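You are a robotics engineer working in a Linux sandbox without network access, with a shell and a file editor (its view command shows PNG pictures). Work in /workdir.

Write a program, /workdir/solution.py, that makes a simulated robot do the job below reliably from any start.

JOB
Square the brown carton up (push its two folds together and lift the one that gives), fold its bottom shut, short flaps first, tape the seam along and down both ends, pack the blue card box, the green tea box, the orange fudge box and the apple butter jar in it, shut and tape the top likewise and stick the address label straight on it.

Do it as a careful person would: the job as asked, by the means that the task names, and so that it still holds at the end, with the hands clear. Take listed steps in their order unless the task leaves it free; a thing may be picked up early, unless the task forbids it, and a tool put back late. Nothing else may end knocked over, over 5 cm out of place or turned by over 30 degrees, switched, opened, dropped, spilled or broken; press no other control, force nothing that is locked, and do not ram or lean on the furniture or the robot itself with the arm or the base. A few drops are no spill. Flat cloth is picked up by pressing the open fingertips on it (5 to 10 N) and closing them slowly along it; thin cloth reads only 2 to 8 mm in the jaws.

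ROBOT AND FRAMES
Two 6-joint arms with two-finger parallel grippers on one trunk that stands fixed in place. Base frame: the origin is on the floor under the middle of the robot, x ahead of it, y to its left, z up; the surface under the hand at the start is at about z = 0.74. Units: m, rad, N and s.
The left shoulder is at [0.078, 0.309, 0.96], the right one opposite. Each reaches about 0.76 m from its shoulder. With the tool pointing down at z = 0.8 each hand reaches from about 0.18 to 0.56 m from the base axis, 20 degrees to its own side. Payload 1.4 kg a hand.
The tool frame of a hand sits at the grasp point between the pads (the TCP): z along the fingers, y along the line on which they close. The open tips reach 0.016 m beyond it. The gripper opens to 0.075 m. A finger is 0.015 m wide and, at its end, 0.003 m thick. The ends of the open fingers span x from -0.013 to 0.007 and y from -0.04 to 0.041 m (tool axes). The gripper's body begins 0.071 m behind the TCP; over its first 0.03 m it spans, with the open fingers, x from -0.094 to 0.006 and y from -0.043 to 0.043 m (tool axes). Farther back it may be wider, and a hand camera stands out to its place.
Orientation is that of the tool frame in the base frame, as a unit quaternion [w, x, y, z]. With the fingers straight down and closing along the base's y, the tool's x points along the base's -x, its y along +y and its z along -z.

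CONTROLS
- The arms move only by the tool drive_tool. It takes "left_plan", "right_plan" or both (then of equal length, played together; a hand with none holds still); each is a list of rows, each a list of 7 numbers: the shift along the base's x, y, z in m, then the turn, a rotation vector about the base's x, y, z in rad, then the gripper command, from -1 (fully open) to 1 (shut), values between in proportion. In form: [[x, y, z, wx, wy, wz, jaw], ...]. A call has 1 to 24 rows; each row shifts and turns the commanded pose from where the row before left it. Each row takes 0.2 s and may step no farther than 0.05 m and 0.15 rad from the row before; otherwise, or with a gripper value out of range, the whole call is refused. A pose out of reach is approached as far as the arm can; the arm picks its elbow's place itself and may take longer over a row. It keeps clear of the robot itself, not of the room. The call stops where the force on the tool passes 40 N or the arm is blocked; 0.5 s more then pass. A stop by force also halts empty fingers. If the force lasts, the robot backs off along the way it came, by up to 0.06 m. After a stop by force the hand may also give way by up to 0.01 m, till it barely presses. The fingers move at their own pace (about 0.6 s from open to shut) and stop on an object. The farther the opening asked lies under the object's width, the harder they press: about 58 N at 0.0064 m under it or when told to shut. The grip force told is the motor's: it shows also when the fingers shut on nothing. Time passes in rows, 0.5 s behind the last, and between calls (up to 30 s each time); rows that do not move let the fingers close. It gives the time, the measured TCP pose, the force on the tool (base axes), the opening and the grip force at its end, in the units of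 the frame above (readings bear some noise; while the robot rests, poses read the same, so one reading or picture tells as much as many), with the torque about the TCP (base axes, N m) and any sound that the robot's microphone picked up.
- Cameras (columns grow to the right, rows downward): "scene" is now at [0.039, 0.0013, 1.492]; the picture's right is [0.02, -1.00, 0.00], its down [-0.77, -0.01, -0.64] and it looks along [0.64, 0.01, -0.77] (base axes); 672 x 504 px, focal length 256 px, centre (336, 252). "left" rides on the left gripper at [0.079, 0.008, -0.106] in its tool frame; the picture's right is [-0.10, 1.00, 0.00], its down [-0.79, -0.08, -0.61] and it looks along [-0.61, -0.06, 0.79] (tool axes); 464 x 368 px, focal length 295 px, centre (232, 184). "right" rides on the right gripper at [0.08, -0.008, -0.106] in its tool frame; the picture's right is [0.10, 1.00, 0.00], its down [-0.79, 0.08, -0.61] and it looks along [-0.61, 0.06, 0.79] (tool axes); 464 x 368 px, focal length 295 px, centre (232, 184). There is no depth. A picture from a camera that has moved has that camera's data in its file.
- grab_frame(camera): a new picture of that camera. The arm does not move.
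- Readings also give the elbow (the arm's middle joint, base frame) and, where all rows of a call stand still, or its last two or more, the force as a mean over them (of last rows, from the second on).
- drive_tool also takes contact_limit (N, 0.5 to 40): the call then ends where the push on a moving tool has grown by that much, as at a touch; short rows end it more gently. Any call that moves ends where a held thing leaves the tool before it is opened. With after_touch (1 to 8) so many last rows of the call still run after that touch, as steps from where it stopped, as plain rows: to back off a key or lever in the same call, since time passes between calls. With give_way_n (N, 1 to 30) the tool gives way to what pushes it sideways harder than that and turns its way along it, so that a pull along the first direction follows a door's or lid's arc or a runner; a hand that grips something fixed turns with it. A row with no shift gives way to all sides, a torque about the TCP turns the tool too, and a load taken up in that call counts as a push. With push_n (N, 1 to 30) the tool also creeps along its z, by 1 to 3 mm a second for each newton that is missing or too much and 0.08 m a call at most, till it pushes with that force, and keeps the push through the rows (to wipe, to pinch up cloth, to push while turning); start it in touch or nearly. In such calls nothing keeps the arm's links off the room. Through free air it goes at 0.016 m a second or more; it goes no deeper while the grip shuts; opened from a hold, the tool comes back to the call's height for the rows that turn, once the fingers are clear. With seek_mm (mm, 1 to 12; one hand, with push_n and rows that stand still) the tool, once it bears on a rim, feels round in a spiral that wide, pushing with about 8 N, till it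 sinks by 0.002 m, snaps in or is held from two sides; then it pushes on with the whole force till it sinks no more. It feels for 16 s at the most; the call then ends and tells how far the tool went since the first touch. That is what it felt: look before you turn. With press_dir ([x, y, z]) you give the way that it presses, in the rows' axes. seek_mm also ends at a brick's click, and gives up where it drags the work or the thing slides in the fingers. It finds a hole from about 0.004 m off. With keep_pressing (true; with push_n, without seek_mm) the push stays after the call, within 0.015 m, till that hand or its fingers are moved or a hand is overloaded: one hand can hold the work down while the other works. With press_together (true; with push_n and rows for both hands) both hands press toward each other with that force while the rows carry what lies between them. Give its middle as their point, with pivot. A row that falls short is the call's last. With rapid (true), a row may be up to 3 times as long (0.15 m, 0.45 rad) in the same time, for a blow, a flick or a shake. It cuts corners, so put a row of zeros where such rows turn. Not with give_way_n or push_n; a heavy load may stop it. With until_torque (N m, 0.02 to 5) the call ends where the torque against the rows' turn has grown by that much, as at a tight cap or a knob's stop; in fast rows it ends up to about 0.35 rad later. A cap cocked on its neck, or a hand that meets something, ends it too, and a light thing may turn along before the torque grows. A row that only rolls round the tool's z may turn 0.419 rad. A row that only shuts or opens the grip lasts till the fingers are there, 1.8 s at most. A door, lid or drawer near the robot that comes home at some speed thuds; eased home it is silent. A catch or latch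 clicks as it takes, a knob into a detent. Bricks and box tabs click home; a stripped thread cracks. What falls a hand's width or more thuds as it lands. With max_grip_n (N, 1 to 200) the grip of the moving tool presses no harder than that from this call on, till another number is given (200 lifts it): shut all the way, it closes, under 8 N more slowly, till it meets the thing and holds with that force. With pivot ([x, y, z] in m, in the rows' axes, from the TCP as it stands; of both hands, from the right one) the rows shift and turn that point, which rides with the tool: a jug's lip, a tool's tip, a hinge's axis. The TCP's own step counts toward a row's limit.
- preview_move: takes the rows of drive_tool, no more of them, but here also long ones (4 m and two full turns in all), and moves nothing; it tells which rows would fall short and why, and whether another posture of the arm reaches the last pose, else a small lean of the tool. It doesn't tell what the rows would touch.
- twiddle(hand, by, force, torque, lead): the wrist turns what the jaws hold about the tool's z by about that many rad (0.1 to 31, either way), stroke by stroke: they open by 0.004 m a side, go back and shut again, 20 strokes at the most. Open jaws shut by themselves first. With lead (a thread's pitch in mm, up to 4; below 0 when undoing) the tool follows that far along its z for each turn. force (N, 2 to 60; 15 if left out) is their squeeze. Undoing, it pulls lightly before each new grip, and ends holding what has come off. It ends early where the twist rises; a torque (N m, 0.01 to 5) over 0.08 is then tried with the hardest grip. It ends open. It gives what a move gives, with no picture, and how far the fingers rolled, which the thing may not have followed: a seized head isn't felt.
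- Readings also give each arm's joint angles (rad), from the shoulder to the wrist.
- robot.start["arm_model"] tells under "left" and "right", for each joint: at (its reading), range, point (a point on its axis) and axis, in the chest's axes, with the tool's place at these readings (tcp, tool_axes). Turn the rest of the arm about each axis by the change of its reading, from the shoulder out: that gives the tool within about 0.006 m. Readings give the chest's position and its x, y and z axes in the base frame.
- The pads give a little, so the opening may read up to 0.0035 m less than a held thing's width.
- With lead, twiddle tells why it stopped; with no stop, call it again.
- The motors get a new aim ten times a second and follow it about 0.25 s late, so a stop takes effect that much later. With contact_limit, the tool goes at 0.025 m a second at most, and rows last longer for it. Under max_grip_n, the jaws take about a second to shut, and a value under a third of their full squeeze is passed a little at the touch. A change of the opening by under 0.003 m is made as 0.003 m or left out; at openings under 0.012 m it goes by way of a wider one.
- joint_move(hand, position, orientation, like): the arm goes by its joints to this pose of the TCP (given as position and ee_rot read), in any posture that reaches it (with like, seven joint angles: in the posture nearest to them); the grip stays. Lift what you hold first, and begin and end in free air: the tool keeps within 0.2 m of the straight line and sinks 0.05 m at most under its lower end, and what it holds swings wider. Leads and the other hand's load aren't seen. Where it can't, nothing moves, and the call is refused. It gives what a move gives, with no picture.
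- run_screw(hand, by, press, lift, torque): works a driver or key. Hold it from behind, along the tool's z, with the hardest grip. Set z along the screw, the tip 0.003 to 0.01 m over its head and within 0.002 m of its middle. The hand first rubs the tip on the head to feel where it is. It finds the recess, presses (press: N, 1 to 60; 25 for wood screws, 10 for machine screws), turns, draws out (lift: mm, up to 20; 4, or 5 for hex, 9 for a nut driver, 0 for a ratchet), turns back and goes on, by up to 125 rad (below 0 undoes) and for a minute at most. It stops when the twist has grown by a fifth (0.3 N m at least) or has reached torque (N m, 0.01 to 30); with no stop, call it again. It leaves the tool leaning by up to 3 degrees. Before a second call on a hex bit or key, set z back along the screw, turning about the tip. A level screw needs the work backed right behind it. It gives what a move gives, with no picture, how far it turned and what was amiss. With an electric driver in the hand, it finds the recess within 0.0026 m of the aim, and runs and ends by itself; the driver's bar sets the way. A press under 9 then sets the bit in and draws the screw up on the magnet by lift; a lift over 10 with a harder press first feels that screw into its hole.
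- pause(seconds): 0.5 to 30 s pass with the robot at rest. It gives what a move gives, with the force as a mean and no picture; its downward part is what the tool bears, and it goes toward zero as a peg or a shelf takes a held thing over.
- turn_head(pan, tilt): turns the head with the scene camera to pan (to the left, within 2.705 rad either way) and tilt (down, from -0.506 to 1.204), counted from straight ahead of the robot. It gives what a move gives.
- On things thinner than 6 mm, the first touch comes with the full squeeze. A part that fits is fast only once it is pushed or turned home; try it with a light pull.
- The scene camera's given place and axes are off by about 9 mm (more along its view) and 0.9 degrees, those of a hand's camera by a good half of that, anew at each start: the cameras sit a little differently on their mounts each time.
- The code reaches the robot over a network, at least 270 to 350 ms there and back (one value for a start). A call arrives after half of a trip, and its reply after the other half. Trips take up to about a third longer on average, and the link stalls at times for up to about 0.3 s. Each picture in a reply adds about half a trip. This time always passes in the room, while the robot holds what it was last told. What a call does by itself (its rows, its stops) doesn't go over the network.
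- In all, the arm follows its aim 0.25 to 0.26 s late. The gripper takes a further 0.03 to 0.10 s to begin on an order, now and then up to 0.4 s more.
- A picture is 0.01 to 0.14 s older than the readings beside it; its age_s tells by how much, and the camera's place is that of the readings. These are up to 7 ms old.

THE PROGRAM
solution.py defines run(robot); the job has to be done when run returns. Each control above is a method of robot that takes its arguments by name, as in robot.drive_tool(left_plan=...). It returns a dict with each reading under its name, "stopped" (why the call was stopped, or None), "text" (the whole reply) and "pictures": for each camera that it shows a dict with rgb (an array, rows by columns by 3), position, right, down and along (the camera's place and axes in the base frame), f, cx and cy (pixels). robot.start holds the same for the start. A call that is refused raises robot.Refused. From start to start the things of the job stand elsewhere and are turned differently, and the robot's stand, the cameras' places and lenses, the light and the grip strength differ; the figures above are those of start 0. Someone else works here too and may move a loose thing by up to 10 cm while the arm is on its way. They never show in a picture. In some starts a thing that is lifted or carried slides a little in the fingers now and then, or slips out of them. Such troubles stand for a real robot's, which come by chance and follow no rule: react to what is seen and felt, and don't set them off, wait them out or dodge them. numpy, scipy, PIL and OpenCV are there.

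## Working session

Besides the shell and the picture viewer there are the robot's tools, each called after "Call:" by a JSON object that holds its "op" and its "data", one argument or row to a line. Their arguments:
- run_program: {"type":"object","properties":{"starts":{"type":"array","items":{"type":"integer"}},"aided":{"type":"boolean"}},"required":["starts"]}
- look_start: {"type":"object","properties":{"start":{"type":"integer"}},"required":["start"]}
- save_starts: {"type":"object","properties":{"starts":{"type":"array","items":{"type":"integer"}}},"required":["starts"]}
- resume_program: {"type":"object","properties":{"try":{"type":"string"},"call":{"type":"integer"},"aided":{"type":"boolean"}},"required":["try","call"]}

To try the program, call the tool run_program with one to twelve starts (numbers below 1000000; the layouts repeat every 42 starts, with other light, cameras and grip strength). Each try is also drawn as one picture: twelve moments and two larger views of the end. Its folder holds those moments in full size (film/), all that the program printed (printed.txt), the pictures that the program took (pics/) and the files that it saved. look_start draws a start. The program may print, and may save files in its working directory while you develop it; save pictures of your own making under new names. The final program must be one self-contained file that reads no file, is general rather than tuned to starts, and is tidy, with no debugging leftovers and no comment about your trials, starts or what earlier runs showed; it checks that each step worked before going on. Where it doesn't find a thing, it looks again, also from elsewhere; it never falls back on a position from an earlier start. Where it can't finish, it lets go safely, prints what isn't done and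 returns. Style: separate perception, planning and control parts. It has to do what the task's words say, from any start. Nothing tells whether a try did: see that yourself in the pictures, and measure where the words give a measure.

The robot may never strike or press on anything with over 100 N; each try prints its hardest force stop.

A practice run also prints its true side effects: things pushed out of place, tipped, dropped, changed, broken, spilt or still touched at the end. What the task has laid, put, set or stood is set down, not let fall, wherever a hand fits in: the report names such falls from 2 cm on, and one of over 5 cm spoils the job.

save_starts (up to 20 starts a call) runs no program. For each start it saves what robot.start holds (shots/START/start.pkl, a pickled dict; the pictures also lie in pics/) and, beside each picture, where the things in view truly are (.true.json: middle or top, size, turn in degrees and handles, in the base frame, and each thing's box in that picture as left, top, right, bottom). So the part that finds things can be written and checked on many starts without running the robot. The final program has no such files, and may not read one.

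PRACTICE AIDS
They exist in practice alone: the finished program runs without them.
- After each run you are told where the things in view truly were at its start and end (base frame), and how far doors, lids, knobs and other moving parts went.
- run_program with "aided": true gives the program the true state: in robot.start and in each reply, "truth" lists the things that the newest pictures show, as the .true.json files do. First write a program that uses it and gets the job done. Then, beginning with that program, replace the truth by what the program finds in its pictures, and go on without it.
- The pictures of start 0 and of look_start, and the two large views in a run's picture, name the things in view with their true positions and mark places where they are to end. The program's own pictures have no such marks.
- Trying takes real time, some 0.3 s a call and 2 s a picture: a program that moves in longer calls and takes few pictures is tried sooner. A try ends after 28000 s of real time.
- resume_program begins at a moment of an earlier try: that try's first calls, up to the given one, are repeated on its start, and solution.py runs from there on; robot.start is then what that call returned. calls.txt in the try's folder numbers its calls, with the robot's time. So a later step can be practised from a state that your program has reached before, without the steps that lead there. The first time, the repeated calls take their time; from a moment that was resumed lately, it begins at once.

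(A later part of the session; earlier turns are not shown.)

Call:
{"op": "run_program", "data": {
  "starts": [90,91,92,93,94,95,96,97,98,99,100,101],
  "aided": true
}}

```text
start 90: the program ran to its end; ended at 628 s after 159 calls; force stops 0; side effects: none; picture: runs/109_start90/film.png
truly, at the start (base frame, m): brown carton middle [0.42, -0.267, 0.742], turned -98.0 degrees; blue card box middle [0.307, -0.066, 0.75], turned 102.0 degrees; brown carton inside top [0.376, -0.261, 0.823], turned -98.0 degrees; green tea box middle [0.253, 0.177, 0.759], turned 96.0 degrees; orange fudge box middle [0.351, 0.217, 0.755], turned 136.0 degrees; apple butter jar middle [0.337, 0.037, 0.764], turned -178.0 degrees; address label middle [0.466, 0.014, 0.815], turned -90.0 degrees; brown carton left bottom flap middle [0.338, -0.226, 0.748], turned to 0.0 degrees (shut 90.0, open 0.0); brown carton front bottom flap middle [0.33, -0.255, 0.742], turned to 0.0 degrees (shut 90.0, open 0.0); brown carton left wall middle [0.424, -0.238, 0.748], turned to 2.0 degrees (shut 90.0, open 0.0); brown carton back bottom flap middle [0.308, -0.414, 0.751], turned to 0.0 degrees (shut 90.0, open 0.0); label feeder middle [0.492, 0.014, 0.777], turned -90.0 degrees; brown carton left top flap middle [0.511, -0.249, 0.748], turned to 0.0 degrees (shut 90.0, open 0.0); brown carton back wall middle [0.399, -0.426, 0.751], turned to 178.0 degrees (shut 90.0, open 0.0); brown carton front top flap middle [0.511, -0.28, 0.742], turned to 0.0 degrees (shut 90.0, open 0.0); brown carton back top flap middle [0.489, -0.438, 0.751], turned to 0.0 degrees (shut 90.0, open 0.0)
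truly, at the end (base frame, m): brown carton middle [0.42, -0.267, 0.742], turned -98.0 degrees; blue card box middle [0.307, -0.066, 0.75], turned 102.0 degrees; brown carton inside top [0.376, -0.261, 0.823], turned -98.0 degrees; green tea box middle [0.253, 0.177, 0.759], turned 96.0 degrees; orange fudge box middle [0.351, 0.217, 0.755], turned 136.0 degrees; apple butter jar middle [0.337, 0.037, 0.764], turned -178.0 degrees; address label middle [0.466, 0.014, 0.815], turned -90.0 degrees; brown carton back bottom flap middle [0.308, -0.414, 0.751], turned to 0.0 degrees (shut 90.0, open 0.0)
truly, parts that move: brown carton left bottom flap turns from 90 (shut) to 0 (open) degrees: 0 at the start, 0 to 0 on the way, 0 at the end; brown carton front bottom flap turns from 90 (shut) to 0 (open) degrees: 0 at the start, 0 to 0 on the way, 0 at the end; brown carton left wall turns from 90 (shut) to 0 (open) degrees: 2 at the start, 2 to 2 on the way, 2 at the end; brown carton back bottom flap turns from 90 (shut) to 0 (open) degrees: 0 at the start, 0 to 0 on the way, 0 at the end; brown carton left top flap turns from 90 (shut) to 0 (open) degrees: 0 at the start, 0 to 0 on the way, 0 at the end; brown carton back wall turns from 90 (shut) to 0 (open) degrees: 178 at the start, 178 to 178 on the way, 178 at the end; brown carton front top flap turns from 90 (shut) to 0 (open) degrees: 0 at the start, 0 to 0 on the way, 0 at the end; brown carton back top flap turns from 90 (shut) to 0 (open) degrees: 0 at the start, 0 to 0 on the way, 0 at the end
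@58 Trying to make room: the right hand met something.
@72 Trying to make room: the right hand met something.
@85 Trying to make room: the right hand met something.
@98 Trying to make room: the right hand met something.
@111 Trying to make room: the right hand met something.
@125 Trying to make room: the right hand met something.
@138 Trying to make room: the right hand met something.
@154 Trying to make room: the right hand met something.
@159 Not done: make room; square the carton; stand it bottom up; lay the tape gun ready; fold the bottom shut; tape the bottom; lay it on its side; stand it upright; pack the blue card box; pack the green tea box; pack the orange fudge box; pack the apple butter jar; fold the top shut; tape the top; stick the label on; put the tape gun back; put the feeder back.

start 91: the program ran to its end; ended at 1765 s after 908 calls; force stops 0; side effects: none; picture: runs/109_start91/film.png
truly, at the start (base frame, m): blue card box middle [0.367, 0.098, 0.75], turned 35.0 degrees; brown carton inside top [0.284, -0.126, 0.823], turned -71.0 degrees; green tea box middle [0.297, 0.271, 0.759], turned -112.0 degrees; orange fudge box middle [0.534, 0.233, 0.755], turned -102.0 degrees; apple butter jar middle [0.48, 0.069, 0.764], turned 149.0 degrees; address label middle [0.618, 0.142, 0.815], turned -89.0 degrees; brown carton left wall middle [0.316, -0.083, 0.748], turned to 2.0 degrees (shut 90.0, open 0.0); brown carton left bottom flap middle [0.234, -0.112, 0.748], turned to 0.0 degrees (shut 90.0, open 0.0); brown carton front bottom flap middle [0.24, -0.142, 0.742], turned to 0.0 degrees (shut 90.0, open 0.0); brown carton back wall middle [0.378, -0.263, 0.751], turned to 178.0 degrees (shut 90.0, open 0.0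); brown carton left top flap middle [0.399, -0.055, 0.748], turned to 0.0 degrees (shut 90.0, open 0.0); brown carton back bottom flap middle [0.292, -0.293, 0.751], turned to 0.0 degrees (shut 90.0, open 0.0); brown carton front top flap middle [0.412, -0.082, 0.742], turned to 0.0 degrees (shut 90.0, open 0.0); brown carton back top flap middle [0.465, -0.233, 0.751], turned to 0.0 degrees (shut 90.0, open 0.0); leaflet middle [0.696, -0.184, 0.873], turned -87.0 degrees
truly, at the end (base frame, m): apple butter jar middle [0.499, -0.077, 0.791], turned -14.0 degrees; address label middle [0.447, -0.115, 0.845], turned -142.0 degrees
truly, parts that move: brown carton left wall turns from 90 (shut) to 0 (open) degrees: 2 at the start, 2 to 135 on the way, 88.6 at the end; brown carton left bottom flap turns from 90 (shut) to 0 (open) degrees: 0 at the start, 0 to 113.8 on the way, 89.7 at the end; brown carton front bottom flap turns from 90 (shut) to 0 (open) degrees: 0 at the start, -0.1 to 91.1 on the way, 90 at the end; brown carton back wall turns from 90 (shut) to 0 (open) degrees: 178 at the start, 45 to 178 on the way, 91.4 at the end; brown carton left top flap turns from 90 (shut) to 0 (open) degrees: 0 at the start, -1.8 to 106.9 on the way, 89.9 at the end; brown carton back bottom flap turns from 90 (shut) to 0 (open) degrees: 0 at the start, -2.4 to 90.3 on the way, 90 at the end; brown carton front top flap turns from 90 (shut) to 0 (open) degrees: 0 at the start, -2 to 90.3 on the way, 90.2 at the end; brown carton back top flap turns from 90 (shut) to 0 (open) degrees: 0 at the start, -1.5 to 90.5 on the way, 90.2 at the end
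@908 The carton is packed, taped and labelled.

start 92: the program ran to its end; ended at 1858 s after 919 calls; force stops 0; side effects: none; picture: runs/109_start92/film.png
truly, at the start (base frame, m): blue card box middle [0.356, 0.027, 0.75], turned -87.0 degrees; brown carton inside top [0.335, -0.193, 0.823], turned -96.0 degrees; green tea box middle [0.272, 0.02, 0.759], turned 81.0 degrees; orange fudge box middle [0.424, 0.211, 0.755], turned 86.0 degrees; apple butter jar middle [0.453, 0.021, 0.764], turned -160.0 degrees; address label middle [0.564, 0.093, 0.815], turned -69.0 degrees; brown carton front bottom flap middle [0.288, -0.188, 0.742], turned to 0.0 degrees (shut 90.0, open 0.0); brown carton left bottom flap middle [0.295, -0.159, 0.748], turned to 0.0 degrees (shut 90.0, open 0.0); brown carton back bottom flap middle [0.271, -0.347, 0.751], turned to 0.0 degrees (shut 90.0, open 0.0); brown carton left wall middle [0.382, -0.168, 0.748], turned to 2.0 degrees (shut 90.0, open 0.0); brown carton back wall middle [0.361, -0.357, 0.751], turned to 178.0 degrees (shut 90.0, open 0.0); brown carton left top flap middle [0.469, -0.178, 0.748], turned to 0.0 degrees (shut 90.0, open 0.0); brown carton front top flap middle [0.47, -0.208, 0.742], turned to 0.0 degrees (shut 90.0, open 0.0); brown carton back top flap middle [0.452, -0.367, 0.751], turned to 0.0 degrees (shut 90.0, open 0.0); leaflet middle [0.696, -0.228, 0.873], turned -84.0 degrees
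truly, at the end (base frame, m): apple butter jar middle [0.514, -0.107, 0.791], turned -6.0 degrees; address label middle [0.452, -0.148, 0.845], turned -144.0 degrees
truly, parts that move: brown carton front bottom flap turns from 90 (shut) to 0 (open) degrees: 0 at the start, -0.1 to 90.7 on the way, 90 at the end; brown carton left bottom flap turns from 90 (shut) to 0 (open) degrees: 0 at the start, 0 to 114.9 on the way, 89.7 at the end; brown carton back bottom flap turns from 90 (shut) to 0 (open) degrees: 0 at the start, -2 to 90.3 on the way, 90 at the end; brown carton left wall turns from 90 (shut) to 0 (open) degrees: 2 at the start, 2 to 135 on the way, 90.4 at the end; brown carton back wall turns from 90 (shut) to 0 (open) degrees: 178 at the start, 45 to 178 on the way, 89.6 at the end; brown carton left top flap turns from 90 (shut) to 0 (open) degrees: 0 at the start, -2.4 to 106.6 on the way, 89.9 at the end; brown carton front top flap turns from 90 (shut) to 0 (open) degrees: 0 at the start, -2.1 to 90.3 on the way, 90.2 at the end; brown carton back top flap turns from 90 (shut) to 0 (open) degrees: 0 at the start, -1.5 to 90.7 on the way, 90.2 at the end
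@919 The carton is packed, taped and labelled.

start 93: the program ran to its end; ended at 1845 s after 893 calls; force stops 0; side effects: none; picture: runs/109_start93/film.png
truly, at the start (base frame, m): blue card box middle [0.319, 0.279, 0.75], turned 4.0 degrees; brown carton inside top [0.342, -0.137, 0.823], turned -104.0 degrees; green tea box middle [0.251, 0.07, 0.759], turned 162.0 degrees; orange fudge box middle [0.422, 0.257, 0.755], turned -122.0 degrees; apple butter jar middle [0.559, 0.02, 0.764], turned 24.0 degrees; address label middle [0.515, 0.14, 0.815], turned -90.0 degrees; brown carton left bottom flap middle [0.307, -0.097, 0.748], turned to 0.0 degrees (shut 90.0, open 0.0); brown carton front bottom flap middle [0.296, -0.126, 0.742], turned to 0.0 degrees (shut 90.0, open 0.0); brown carton left wall middle [0.392, -0.118, 0.748], turned to 2.0 degrees (shut 90.0, open 0.0); brown carton back bottom flap middle [0.258, -0.281, 0.751], turned to 0.0 degrees (shut 90.0, open 0.0); brown carton back wall middle [0.346, -0.303, 0.751], turned to 178.0 degrees (shut 90.0, open 0.0); brown carton left top flap middle [0.477, -0.14, 0.748], turned to 0.0 degrees (shut 90.0, open 0.0); brown carton front top flap middle [0.474, -0.17, 0.742], turned to 0.0 degrees (shut 90.0, open 0.0); brown carton back top flap middle [0.435, -0.325, 0.751], turned to 0.0 degrees (shut 90.0, open 0.0); red tape gun middle [0.384, -0.536, 0.769], turned 10.0 degrees
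truly, at the end (base frame, m): brown carton middle [0.534, -0.074, 0.792], turned -54.0 degrees; blue card box middle [0.492, -0.098, 0.757], turned -55.0 degrees; apple butter jar middle [0.492, -0.095, 0.791], turned 170.0 degrees; address label middle [0.441, -0.13, 0.845], turned -141.0 degrees; red tape gun middle [0.382, -0.538, 0.769], turned 9.0 degrees
truly, parts that move: brown carton left bottom flap turns from 90 (shut) to 0 (open) degrees: 0 at the start, 0 to 113.2 on the way, 89.7 at the end; brown carton front bottom flap turns from 90 (shut) to 0 (open) degrees: 0 at the start, 0 to 91 on the way, 90 at the end; brown carton left wall turns from 90 (shut) to 0 (open) degrees: 2 at the start, 2 to 135 on the way, 89.2 at the end; brown carton back bottom flap turns from 90 (shut) to 0 (open) degrees: 0 at the start, -2.4 to 90.3 on the way, 90 at the end; brown carton back wall turns from 90 (shut) to 0 (open) degrees: 178 at the start, 45 to 178 on the way, 90.8 at the end; brown carton left top flap turns from 90 (shut) to 0 (open) degrees: 0 at the start, -2.6 to 106.8 on the way, 89.9 at the end; brown carton front top flap turns from 90 (shut) to 0 (open) degrees: 0 at the start, -2 to 90.3 on the way, 90.2 at the end; brown carton back top flap turns from 90 (shut) to 0 (open) degrees: 0 at the start, -1.5 to 90.6 on the way, 90.2 at the end
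@893 The carton is packed, taped and labelled.

start 94: the program ran to its end; ended at 1963 s after 1026 calls; force stops 0; side effects: none; picture: runs/109_start94/film.png
truly, at the start (base frame, m): blue card box middle [0.393, -0.058, 0.75], turned -15.0 degrees; brown carton inside top [0.425, -0.27, 0.823], turned -90.0 degrees; green tea box middle [0.342, 0.068, 0.759], turned -33.0 degrees; orange fudge box middle [0.475, 0.112, 0.755], turned -42.0 degrees; apple butter jar middle [0.502, -0.048, 0.764], turned -80.0 degrees; address label middle [0.615, -0.01, 0.815], turned -90.0 degrees; brown carton left bottom flap middle [0.383, -0.24, 0.748], turned to 0.0 degrees (shut 90.0, open 0.0); brown carton front bottom flap middle [0.379, -0.27, 0.742], turned to 0.0 degrees (shut 90.0, open 0.0); brown carton left wall middle [0.47, -0.24, 0.748], turned to 2.0 degrees (shut 90.0, open 0.0); brown carton back bottom flap middle [0.379, -0.43, 0.751], turned to 0.0 degrees (shut 90.0, open 0.0); brown carton back wall middle [0.47, -0.43, 0.751], turned to 178.0 degrees (shut 90.0, open 0.0); brown carton left top flap middle [0.557, -0.24, 0.748], turned to 0.0 degrees (shut 90.0, open 0.0); brown carton front top flap middle [0.561, -0.27, 0.742], turned to 0.0 degrees (shut 90.0, open 0.0); brown carton back top flap middle [0.561, -0.43, 0.751], turned to 0.0 degrees (shut 90.0, open 0.0); label feeder middle [0.641, -0.01, 0.777], turned -90.0 degrees
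truly, at the end (base frame, m): apple butter jar middle [0.491, -0.101, 0.791], turned 48.0 degrees; address label middle [0.489, -0.11, 0.845], turned -144.0 degrees
truly, parts that move: brown carton left bottom flap turns from 90 (shut) to 0 (open) degrees: 0 at the start, 0 to 113 on the way, 89.7 at the end; brown carton front bottom flap turns from 90 (shut) to 0 (open) degrees: 0 at the start, -0.1 to 90.5 on the way, 90 at the end; brown carton left wall turns from 90 (shut) to 0 (open) degrees: 2 at the start, 2 to 135 on the way, 91.2 at the end; brown carton back bottom flap turns from 90 (shut) to 0 (open) degrees: 0 at the start, -2.9 to 90.3 on the way, 90 at the end; brown carton back wall turns from 90 (shut) to 0 (open) degrees: 178 at the start, 45 to 178 on the way, 88.8 at the end; brown carton left top flap turns from 90 (shut) to 0 (open) degrees: 0 at the start, -1.8 to 106.6 on the way, 89.9 at the end; brown carton front top flap turns from 90 (shut) to 0 (open) degrees: 0 at the start, -2.1 to 90.3 on the way, 90.2 at the end; brown carton back top flap turns from 90 (shut) to 0 (open) degrees: 0 at the start, -1.6 to 90.9 on the way, 90.2 at the end
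@513 Trying to pack the blue card box: the green tea box is not in the jaws as it should be.
@583 Trying to pack the blue card box: stopped in row 4 (right hand): the held thing left the tool; the commanded pose is now the measured one.
@1026 The carton is packed, taped and labelled.

start 95: the program ran to its end; ended at 1796 s after 904 calls; force stops 0; side effects: none; picture: runs/109_start95/film.png
truly, at the start (base frame, m): brown carton middle [0.37, -0.12, 0.742], turned -90.0 degrees; blue card box middle [0.27, 0.08, 0.75], turned 3.0 degrees; brown carton inside top [0.325, -0.12, 0.823], turned -90.0 degrees; green tea box middle [0.304, 0.257, 0.759], turned 120.0 degrees; orange fudge box middle [0.46, 0.26, 0.755], turned 13.0 degrees; apple butter jar middle [0.487, 0.031, 0.764], turned 107.0 degrees; address label middle [0.515, 0.14, 0.815], turned -90.0 degrees; brown carton left bottom flap middle [0.283, -0.09, 0.748], turned to 0.0 degrees (shut 90.0, open 0.0); brown carton front bottom flap middle [0.279, -0.12, 0.742], turned to 0.0 degrees (shut 90.0, open 0.0); brown carton left wall middle [0.37, -0.09, 0.748], turned to 2.0 degrees (shut 90.0, open 0.0); brown carton back bottom flap middle [0.279, -0.28, 0.751], turned to 0.0 degrees (shut 90.0, open 0.0); brown carton back wall middle [0.37, -0.28, 0.751], turned to 178.0 degrees (shut 90.0, open 0.0); brown carton left top flap middle [0.457, -0.09, 0.748], turned to 0.0 degrees (shut 90.0, open 0.0); brown carton front top flap middle [0.461, -0.12, 0.742], turned to 0.0 degrees (shut 90.0, open 0.0); label feeder middle [0.541, 0.14, 0.777], turned -90.0 degrees; brown carton back top flap middle [0.461, -0.28, 0.751], turned to 0.0 degrees (shut 90.0, open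 0.0)
truly, at the end (base frame, m): brown carton middle [0.527, -0.077, 0.792], turned -54.0 degrees; apple butter jar middle [0.485, -0.097, 0.791], turned 45.0 degrees; address label middle [0.433, -0.133, 0.845], turned -142.0 degrees; red tape gun middle [0.381, -0.537, 0.769], turned 9.0 degrees
truly, parts that move: brown carton left bottom flap turns from 90 (shut) to 0 (open) degrees: 0 at the start, 0 to 113.1 on the way, 89.7 at the end; brown carton front bottom flap turns from 90 (shut) to 0 (open) degrees: 0 at the start, -0.2 to 90.7 on the way, 90 at the end; brown carton left wall turns from 90 (shut) to 0 (open) degrees: 2 at the start, 2 to 135 on the way, 89.9 at the end; brown carton back bottom flap turns from 90 (shut) to 0 (open) degrees: 0 at the start, -2 to 90.3 on the way, 90 at the end; brown carton back wall turns from 90 (shut) to 0 (open) degrees: 178 at the start, 45 to 178 on the way, 90.1 at the end; brown carton left top flap turns from 90 (shut) to 0 (open) degrees: 0 at the start, -2.2 to 106.8 on the way, 89.9 at the end; brown carton front top flap turns from 90 (shut) to 0 (open) degrees: 0 at the start, -2.1 to 90.3 on the way, 90.2 at the end; brown carton back top flap turns from 90 (shut) to 0 (open) degrees: 0 at the start, -1.5 to 91.1 on the way, 90.2 at the end
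@904 The carton is packed, taped and labelled.

start 96: the program ran to its end; ended at 1702 s after 846 calls; force stops 0; side effects: none; picture: runs/109_start96/film.png
truly, at the start (base frame, m): blue card box middle [0.51, -0.11, 0.75], turned 143.0 degrees; brown carton inside top [0.437, -0.287, 0.823], turned -120.0 degrees; green tea box middle [0.405, 0.084, 0.759], turned 163.0 degrees; orange fudge box middle [0.585, 0.198, 0.755], turned 98.0 degrees; apple butter jar middle [0.568, 0.01, 0.764], turned 30.0 degrees; address label middle [0.66, 0.06, 0.815], turned -86.0 degrees; brown carton front bottom flap middle [0.397, -0.263, 0.742], turned to 0.0 degrees (shut 90.0, open 0.0); brown carton back bottom flap middle [0.317, -0.402, 0.751], turned to 0.0 degrees (shut 90.0, open 0.0); brown carton left bottom flap middle [0.415, -0.239, 0.748], turned to 0.0 degrees (shut 90.0, open 0.0); brown carton back wall middle [0.396, -0.448, 0.751], turned to 178.0 degrees (shut 90.0, open 0.0); brown carton left wall middle [0.491, -0.283, 0.748], turned to 2.0 degrees (shut 90.0, open 0.0); brown carton left top flap middle [0.566, -0.327, 0.748], turned to 0.0 degrees (shut 90.0, open 0.0); brown carton back top flap middle [0.475, -0.493, 0.751], turned to 0.0 degrees (shut 90.0, open 0.0)
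truly, at the end (base frame, m): brown carton middle [0.536, -0.086, 0.792], turned -55.0 degrees; blue card box middle [0.331, 0.015, 0.75], turned -162.0 degrees; brown carton inside top [0.469, -0.133, 0.748], turned -55.0 degrees; green tea box middle [0.43, 0.142, 0.759], turned 164.0 degrees; orange fudge box middle [0.585, 0.198, 0.755], turned 98.0 degrees; apple butter jar middle [0.547, 0.081, 0.764], turned 30.0 degrees; address label middle [0.66, 0.06, 0.815], turned -86.0 degrees
truly, parts that move: brown carton front bottom flap turns from 90 (shut) to 0 (open) degrees: 0 at the start, -0.1 to 91.2 on the way, 90.2 at the end; brown carton back bottom flap turns from 90 (shut) to 0 (open) degrees: 0 at the start, -3.2 to 90.3 on the way, 90.2 at the end; brown carton left bottom flap turns from 90 (shut) to 0 (open) degrees: 0 at the start, 0 to 115.4 on the way, 89.9 at the end; brown carton back wall turns from 90 (shut) to 0 (open) degrees: 178 at the start, 45 to 178 on the way, 90.9 at the end; brown carton left wall turns from 90 (shut) to 0 (open) degrees: 2 at the start, 2 to 135 on the way, 89.1 at the end; brown carton left top flap turns from 90 (shut) to 0 (open) degrees: 0 at the start, 0 to 0 on the way, 0 at the end; brown carton back top flap turns from 90 (shut) to 0 (open) degrees: 0 at the start, -0.4 to 5.4 on the way, 1.1 at the end; brown carton front top flap turns from 90 (shut) to 0 (open) degrees: 0 at the start, -2.1 to 2.1 on the way, 1.3 at the end
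@8 ["left hand out of reach, approached as far as the arm can: row 19 (row 19: the arm would meet the robot's body; short by 0.012 m and 0.017 rad)"]
@8 Trying to check the arms against the camera: the left arm fell short.
@89 ["left hand out of reach, approached as far as the arm can: row 10 (row 10: the arm would meet the robot's body; short by 0.005 m and 0.035 rad)"]
@89 Trying to check the arms against the camera: the left arm fell short.
@231 Trying to make room: moved.
@678 Trying to pack the blue card box: the blue card box is not in the jaws as it should be.
@705 Trying to pack the blue card box: the blue card box is not to be seen.
@729 Trying to pack the blue card box: the blue card box is not to be seen.
@754 Trying to pack the blue card box: the blue card box is not to be seen.
@767 Trying to pack the blue card box: moved.
@793 Trying to pack the blue card box: the blue card box is not to be seen.
@818 Trying to pack the blue card box: the blue card box is not in the jaws as it should be.
@844 Trying to pack the blue card box: the blue card box is not to be seen.
@846 Not done: pack the blue card box; pack the green tea box; pack the orange fudge box; pack the apple butter jar; fold the top shut; tape the top; stick the label on; put the tape gun back; put the feeder back.

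start 97: the program ran to its end; ended at 585 s after 282 calls; force stops 0; side effects: none; picture: runs/109_start97/film.png
truly, at the start (base frame, m): blue card box middle [0.378, -0.1, 0.75], turned -16.0 degrees; brown carton inside top [0.369, -0.288, 0.823], turned -96.0 degrees; green tea box middle [0.358, 0.045, 0.759], turned 34.0 degrees; orange fudge box middle [0.542, 0.024, 0.755], turned 145.0 degrees; apple butter jar middle [0.484, -0.092, 0.764], turned 29.0 degrees; address label middle [0.641, -0.066, 0.815], turned -90.0 degrees; brown carton left bottom flap middle [0.329, -0.254, 0.748], turned to 0.0 degrees (shut 90.0, open 0.0); brown carton front bottom flap middle [0.322, -0.283, 0.742], turned to 0.0 degrees (shut 90.0, open 0.0); brown carton left wall middle [0.416, -0.263, 0.748], turned to 2.0 degrees (shut 90.0, open 0.0); brown carton back bottom flap middle [0.305, -0.442, 0.751], turned to 0.0 degrees (shut 90.0, open 0.0); brown carton back wall middle [0.395, -0.452, 0.751], turned to 178.0 degrees (shut 90.0, open 0.0); brown carton left top flap middle [0.503, -0.273, 0.748], turned to 0.0 degrees (shut 90.0, open 0.0); brown carton front top flap middle [0.504, -0.303, 0.742], turned to 0.0 degrees (shut 90.0, open 0.0); brown carton back top flap middle [0.486, -0.462, 0.751], turned to 0.0 degrees (shut 90.0, open 0.0)
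truly, at the end (base frame, m): brown carton middle [0.475, -0.275, 0.742], turned -92.0 degrees; blue card box middle [0.584, 0.14, 0.75], turned -16.0 degrees; brown carton inside top [0.43, -0.273, 0.823], turned -92.0 degrees; green tea box middle [0.348, 0.141, 0.759], turned 33.0 degrees; orange fudge box middle [0.542, 0.024, 0.755], turned 145.0 degrees; apple butter jar middle [0.464, 0.124, 0.764], turned 33.0 degrees; address label middle [0.641, -0.066, 0.815], turned -90.0 degrees
truly, parts that move: brown carton left bottom flap turns from 90 (shut) to 0 (open) degrees: 0 at the start, 0 to 0.4 on the way, 0.4 at the end; brown carton front bottom flap turns from 90 (shut) to 0 (open) degrees: 0 at the start, -0.3 to 0 on the way, -0 at the end; brown carton left wall turns from 90 (shut) to 0 (open) degrees: 2 at the start, 2 to 9.7 on the way, 2 at the end; brown carton back bottom flap turns from 90 (shut) to 0 (open) degrees: 0 at the start, 0 to 0 on the way, -0 at the end; brown carton back wall turns from 90 (shut) to 0 (open) degrees: 178 at the start, 170.3 to 178 on the way, 178 at the end; brown carton left top flap turns from 90 (shut) to 0 (open) degrees: 0 at the start, 0 to 0 on the way, 0 at the end; brown carton front top flap turns from 90 (shut) to 0 (open) degrees: 0 at the start, 0 to 0.3 on the way, 0.3 at the end; brown carton back top flap turns from 90 (shut) to 0 (open) degrees: 0 at the start, 0 to 0.1 on the way, 0.1 at the end
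@81 Trying to make room: stopped in row 4 (left hand): the held thing left the tool; the commanded pose is now the measured one.
@241 Trying to square the carton: the carton is not square.
@262 Trying to square the carton: there is no room to move the thing.
@265 Trying to square the carton: there is no room to move the thing.
@268 Trying to square the carton: there is no room to move the thing.
@271 Trying to square the carton: there is no room to move the thing.
@274 Trying to square the carton: there is no room to move the thing.
@277 Trying to square the carton: there is no room to move the thing.
@280 Trying to square the carton: there is no room to move the thing.
@282 Not done: square the carton; stand it bottom up; lay the tape gun ready; fold the bottom shut; tape the bottom; lay it on its side; stand it upright; pack the blue card box; pack the green tea box; pack the orange fudge box; pack the apple butter jar; fold the top shut; tape the top; stick the label on; put the tape gun back; put the feeder back.

start 98: the program ran to its end; ended at 1829 s after 917 calls; force stops 0; side effects: none; picture: runs/109_start98/film.png
truly, at the start (base frame, m): blue card box middle [0.288, 0.03, 0.75], turned -151.0 degrees; brown carton inside top [0.303, -0.174, 0.823], turned -70.0 degrees; green tea box middle [0.358, 0.162, 0.759], turned -135.0 degrees; orange fudge box middle [0.483, 0.127, 0.755], turned -87.0 degrees; apple butter jar middle [0.58, 0.149, 0.764], turned 160.0 degrees; address label middle [0.61, 0.021, 0.815], turned -98.0 degrees; brown carton left bottom flap middle [0.253, -0.16, 0.748], turned to 0.0 degrees (shut 90.0, open 0.0); brown carton left wall middle [0.335, -0.13, 0.748], turned to 2.0 degrees (shut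 90.0, open 0.0); brown carton front bottom flap middle [0.26, -0.19, 0.742], turned to 0.0 degrees (shut 90.0, open 0.0); brown carton left top flap middle [0.417, -0.1, 0.748], turned to 0.0 degrees (shut 90.0, open 0.0); brown carton front top flap middle [0.431, -0.126, 0.742], turned to 0.0 degrees (shut 90.0, open 0.0); brown carton back bottom flap middle [0.315, -0.34, 0.751], turned to 0.0 degrees (shut 90.0, open 0.0); brown carton back wall middle [0.401, -0.308, 0.751], turned to 178.0 degrees (shut 90.0, open 0.0); brown carton back top flap middle [0.486, -0.276, 0.751], turned to 0.0 degrees (shut 90.0, open 0.0)
truly, at the end (base frame, m): brown carton middle [0.551, -0.082, 0.792], turned -54.0 degrees; orange fudge box middle [0.439, -0.126, 0.814], turned -55.0 degrees; apple butter jar middle [0.514, -0.098, 0.791], turned 112.0 degrees; address label middle [0.507, -0.103, 0.845], turned -145.0 degrees
truly, parts that move: brown carton left bottom flap turns from 90 (shut) to 0 (open) degrees: 0 at the start, 0 to 112.5 on the way, 89.7 at the end; brown carton left wall turns from 90 (shut) to 0 (open) degrees: 2 at the start, 2 to 135 on the way, 89.1 at the end; brown carton front bottom flap turns from 90 (shut) to 0 (open) degrees: 0 at the start, -0.1 to 90.9 on the way, 90 at the end; brown carton left top flap turns from 90 (shut) to 0 (open) degrees: 0 at the start, -0.7 to 96.9 on the way, 89.9 at the end; brown carton front top flap turns from 90 (shut) to 0 (open) degrees: 0 at the start, -2 to 90.3 on the way, 90.2 at the end; brown carton back bottom flap turns from 90 (shut) to 0 (open) degrees: 0 at the start, -2 to 90.3 on the way, 90 at the end; brown carton back wall turns from 90 (shut) to 0 (open) degrees: 178 at the start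, 45 to 178 on the way, 90.9 at the end; brown carton back top flap turns from 90 (shut) to 0 (open) degrees: 0 at the start, -5.8 to 90.5 on the way, 90.2 at the end
@499 Trying to pack the green tea box: stopped in row 7 (right hand): the held thing left the tool; the commanded pose is now the measured one.
@510 Trying to pack the green tea box: the green tea box is not in the jaws as it should be.
@579 Trying to pack the orange fudge box: moved.
@917 The carton is packed, taped and labelled.

start 99: the program ran to its end; ended at 1787 s after 915 calls; force stops 0; side effects: none; picture: runs/109_start99/film.png
truly, at the start (base frame, m): brown carton middle [0.421, -0.169, 0.742], turned -93.0 degrees; blue card box middle [0.357, 0.014, 0.75], turned -118.0 degrees; brown carton inside top [0.376, -0.167, 0.823], turned -93.0 degrees; green tea box middle [0.402, 0.16, 0.759], turned -46.0 degrees; orange fudge box middle [0.502, 0.206, 0.755], turned -103.0 degrees; apple butter jar middle [0.519, -0.004, 0.764], turned 96.0 degrees; address label middle [0.615, 0.09, 0.815], turned -90.0 degrees; brown carton left bottom flap middle [0.335, -0.135, 0.748], turned to 0.0 degrees (shut 90.0, open 0.0); brown carton front bottom flap middle [0.33, -0.165, 0.742], turned to 0.0 degrees (shut 90.0, open 0.0); brown carton left wall middle [0.422, -0.139, 0.748], turned to 2.0 degrees (shut 90.0, open 0.0); brown carton back bottom flap middle [0.322, -0.325, 0.751], turned to 0.0 degrees (shut 90.0, open 0.0); brown carton left top flap middle [0.51, -0.143, 0.748], turned to 0.0 degrees (shut 90.0, open 0.0); brown carton back wall middle [0.414, -0.329, 0.751], turned to 178.0 degrees (shut 90.0, open 0.0); brown carton front top flap middle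 [0.512, -0.173, 0.742], turned to 0.0 degrees (shut 90.0, open 0.0); brown carton back top flap middle [0.505, -0.333, 0.751], turned to 0.0 degrees (shut 90.0, open 0.0); label feeder middle [0.641, 0.09, 0.777], turned -90.0 degrees
truly, at the end (base frame, m): brown carton middle [0.536, -0.086, 0.792], turned -55.0 degrees; apple butter jar middle [0.493, -0.099, 0.791], turned -10.0 degrees; address label middle [0.437, -0.138, 0.845], turned -147.0 degrees
truly, parts that move: brown carton left bottom flap turns from 90 (shut) to 0 (open) degrees: 0 at the start, 0 to 115.3 on the way, 89.7 at the end; brown carton front bottom flap turns from 90 (shut) to 0 (open) degrees: 0 at the start, -0.7 to 90.6 on the way, 90 at the end; brown carton left wall turns from 90 (shut) to 0 (open) degrees: 2 at the start, 2 to 135 on the way, 91.3 at the end; brown carton back bottom flap turns from 90 (shut) to 0 (open) degrees: 0 at the start, -2.2 to 90.3 on the way, 90 at the end; brown carton left top flap turns from 90 (shut) to 0 (open) degrees: 0 at the start, -0.6 to 106.6 on the way, 89.9 at the end; brown carton back wall turns from 90 (shut) to 0 (open) degrees: 178 at the start, 45 to 178 on the way, 88.7 at the end; brown carton front top flap turns from 90 (shut) to 0 (open) degrees: 0 at the start, -2.1 to 90.3 on the way, 90.2 at the end; brown carton back top flap turns from 90 (shut) to 0 (open) degrees: 0 at the start, -1.5 to 90.9 on the way, 90.2 at the end
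@915 The carton is packed, taped and labelled.

start 100: the program ran to its end; ended at 1833 s after 928 calls; force stops 0; side effects: none; picture: runs/109_start100/film.png
truly, at the start (base frame, m): blue card box middle [0.354, 0.065, 0.75], turned -21.0 degrees; brown carton inside top [0.47, -0.116, 0.823], turned -119.0 degrees; green tea box middle [0.43, 0.232, 0.759], turned 7.0 degrees; orange fudge box middle [0.622, 0.243, 0.755], turned -82.0 degrees; apple butter jar middle [0.466, 0.085, 0.764], turned -114.0 degrees; address label middle [0.647, 0.089, 0.815], turned -88.0 degrees; brown carton back bottom flap middle [0.351, -0.233, 0.751], turned to 0.0 degrees (shut 90.0, open 0.0); brown carton front bottom flap middle [0.429, -0.094, 0.742], turned to 0.0 degrees (shut 90.0, open 0.0); brown carton left bottom flap middle [0.447, -0.069, 0.748], turned to 0.0 degrees (shut 90.0, open 0.0); brown carton back wall middle [0.431, -0.278, 0.751], turned to 178.0 degrees (shut 90.0, open 0.0); brown carton left wall middle [0.524, -0.112, 0.748], turned to 2.0 degrees (shut 90.0, open 0.0); brown carton back top flap middle [0.511, -0.322, 0.751], turned to 0.0 degrees (shut 90.0, open 0.0); brown carton front top flap middle [0.589, -0.183, 0.742], turned to 0.0 degrees (shut 90.0, open 0.0); brown carton left top flap middle [0.6, -0.155, 0.748], turned to 0.0 degrees (shut 90.0, open 0.0)
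truly, at the end (base frame, m): brown carton middle [0.53, -0.08, 0.792], turned -52.0 degrees; apple butter jar middle [0.494, -0.107, 0.791], turned 56.0 degrees; address label middle [0.436, -0.144, 0.845], turned -143.0 degrees
truly, parts that move: brown carton back bottom flap turns from 90 (shut) to 0 (open) degrees: 0 at the start, -2.1 to 90.3 on the way, 90 at the end; brown carton front bottom flap turns from 90 (shut) to 0 (open) degrees: 0 at the start, -0.6 to 90.7 on the way, 90 at the end; brown carton left bottom flap turns from 90 (shut) to 0 (open) degrees: 0 at the start, 0 to 113.6 on the way, 89.7 at the end; brown carton back wall turns from 90 (shut) to 0 (open) degrees: 178 at the start, 45 to 178 on the way, 89.9 at the end; brown carton left wall turns from 90 (shut) to 0 (open) degrees: 2 at the start, 2 to 135 on the way, 90.1 at the end; brown carton back top flap turns from 90 (shut) to 0 (open) degrees: 0 at the start, -1.5 to 90.9 on the way, 90.2 at the end; brown carton front top flap turns from 90 (shut) to 0 (open) degrees: 0 at the start, -2.1 to 90.3 on the way, 90.2 at the end; brown carton left top flap turns from 90 (shut) to 0 (open) degrees: 0 at the start, -2.2 to 106.7 on the way, 89.9 at the end
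@48 ["right hand out of reach, approached as far as the arm can: row 10 (row 10: the arm would meet the robot's body; short by 0.001 m and 0.07 rad)"]
@48 Trying to check the arms against the camera: the right arm fell short.
@567 Trying to pack the orange fudge box: moved.
@928 The carton is packed, taped and labelled.

start 101: the program ran to its end; ended at 1922 s after 969 calls; force stops 0; side effects: none; picture: runs/109_start101/film.png
truly, at the start (base frame, m): blue card box middle [0.371, 0.151, 0.75], turned -139.0 degrees; brown carton inside top [0.264, -0.057, 0.823], turned -78.0 degrees; green tea box middle [0.259, 0.286, 0.759], turned 43.0 degrees; orange fudge box middle [0.418, 0.27, 0.755], turned 51.0 degrees; apple butter jar middle [0.521, 0.251, 0.764], turned 12.0 degrees; address label middle [0.485, 0.134, 0.815], turned -100.0 degrees; brown carton left bottom flap middle [0.216, -0.036, 0.748], turned to 0.0 degrees (shut 90.0, open 0.0); brown carton left wall middle [0.301, -0.018, 0.748], turned to 2.0 degrees (shut 90.0, open 0.0); brown carton front bottom flap middle [0.218, -0.066, 0.742], turned to 0.0 degrees (shut 90.0, open 0.0); brown carton left top flap middle [0.387, 0.0, 0.748], turned to 0.0 degrees (shut 90.0, open 0.0); brown carton front top flap middle [0.397, -0.028, 0.742], turned to 0.0 degrees (shut 90.0, open 0.0); brown carton back bottom flap middle [0.251, -0.223, 0.751], turned to 0.0 degrees (shut 90.0, open 0.0); brown carton back wall middle [0.34, -0.204, 0.751], turned to 178.0 degrees (shut 90.0, open 0.0); brown carton back top flap middle [0.43, -0.185, 0.751], turned to 0.0 degrees (shut 90.0, open 0.0); label feeder middle [0.51, 0.13, 0.777], turned -100.0 degrees; leaflet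 middle [0.628, -0.233, 0.873], turned -95.0 degrees
truly, at the end (base frame, m): apple butter jar middle [0.496, -0.037, 0.791], turned 140.0 degrees; address label middle [0.437, -0.077, 0.845], turned -140.0 degrees
truly, parts that move: brown carton left bottom flap turns from 90 (shut) to 0 (open) degrees: 0 at the start, 0 to 114.2 on the way, 89.7 at the end; brown carton left wall turns from 90 (shut) to 0 (open) degrees: 2 at the start, 2 to 135 on the way, 88.8 at the end; brown carton front bottom flap turns from 90 (shut) to 0 (open) degrees: 0 at the start, -0.3 to 91.2 on the way, 90 at the end; brown carton left top flap turns from 90 (shut) to 0 (open) degrees: 0 at the start, -2.4 to 106.6 on the way, 89.9 at the end; brown carton front top flap turns from 90 (shut) to 0 (open) degrees: 0 at the start, -2.3 to 90.3 on the way, 90.1 at the end; brown carton back bottom flap turns from 90 (shut) to 0 (open) degrees: 0 at the start, -2.3 to 90.3 on the way, 90 at the end; brown carton back wall turns from 90 (shut) to 0 (open) degrees: 178 at the start, 45 to 178 on the way, 91.2 at the end; brown carton back top flap turns from 90 (shut) to 0 (open) degrees: 0 at the start, -1.5 to 90.4 on the way, 90.2 at the end
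@256 Trying to fold the bottom shut: the right hand met something.
@657 Trying to pack the apple butter jar: the apple butter jar is not in the jaws as it should be.
@969 The carton is packed, taped and labelled.
```

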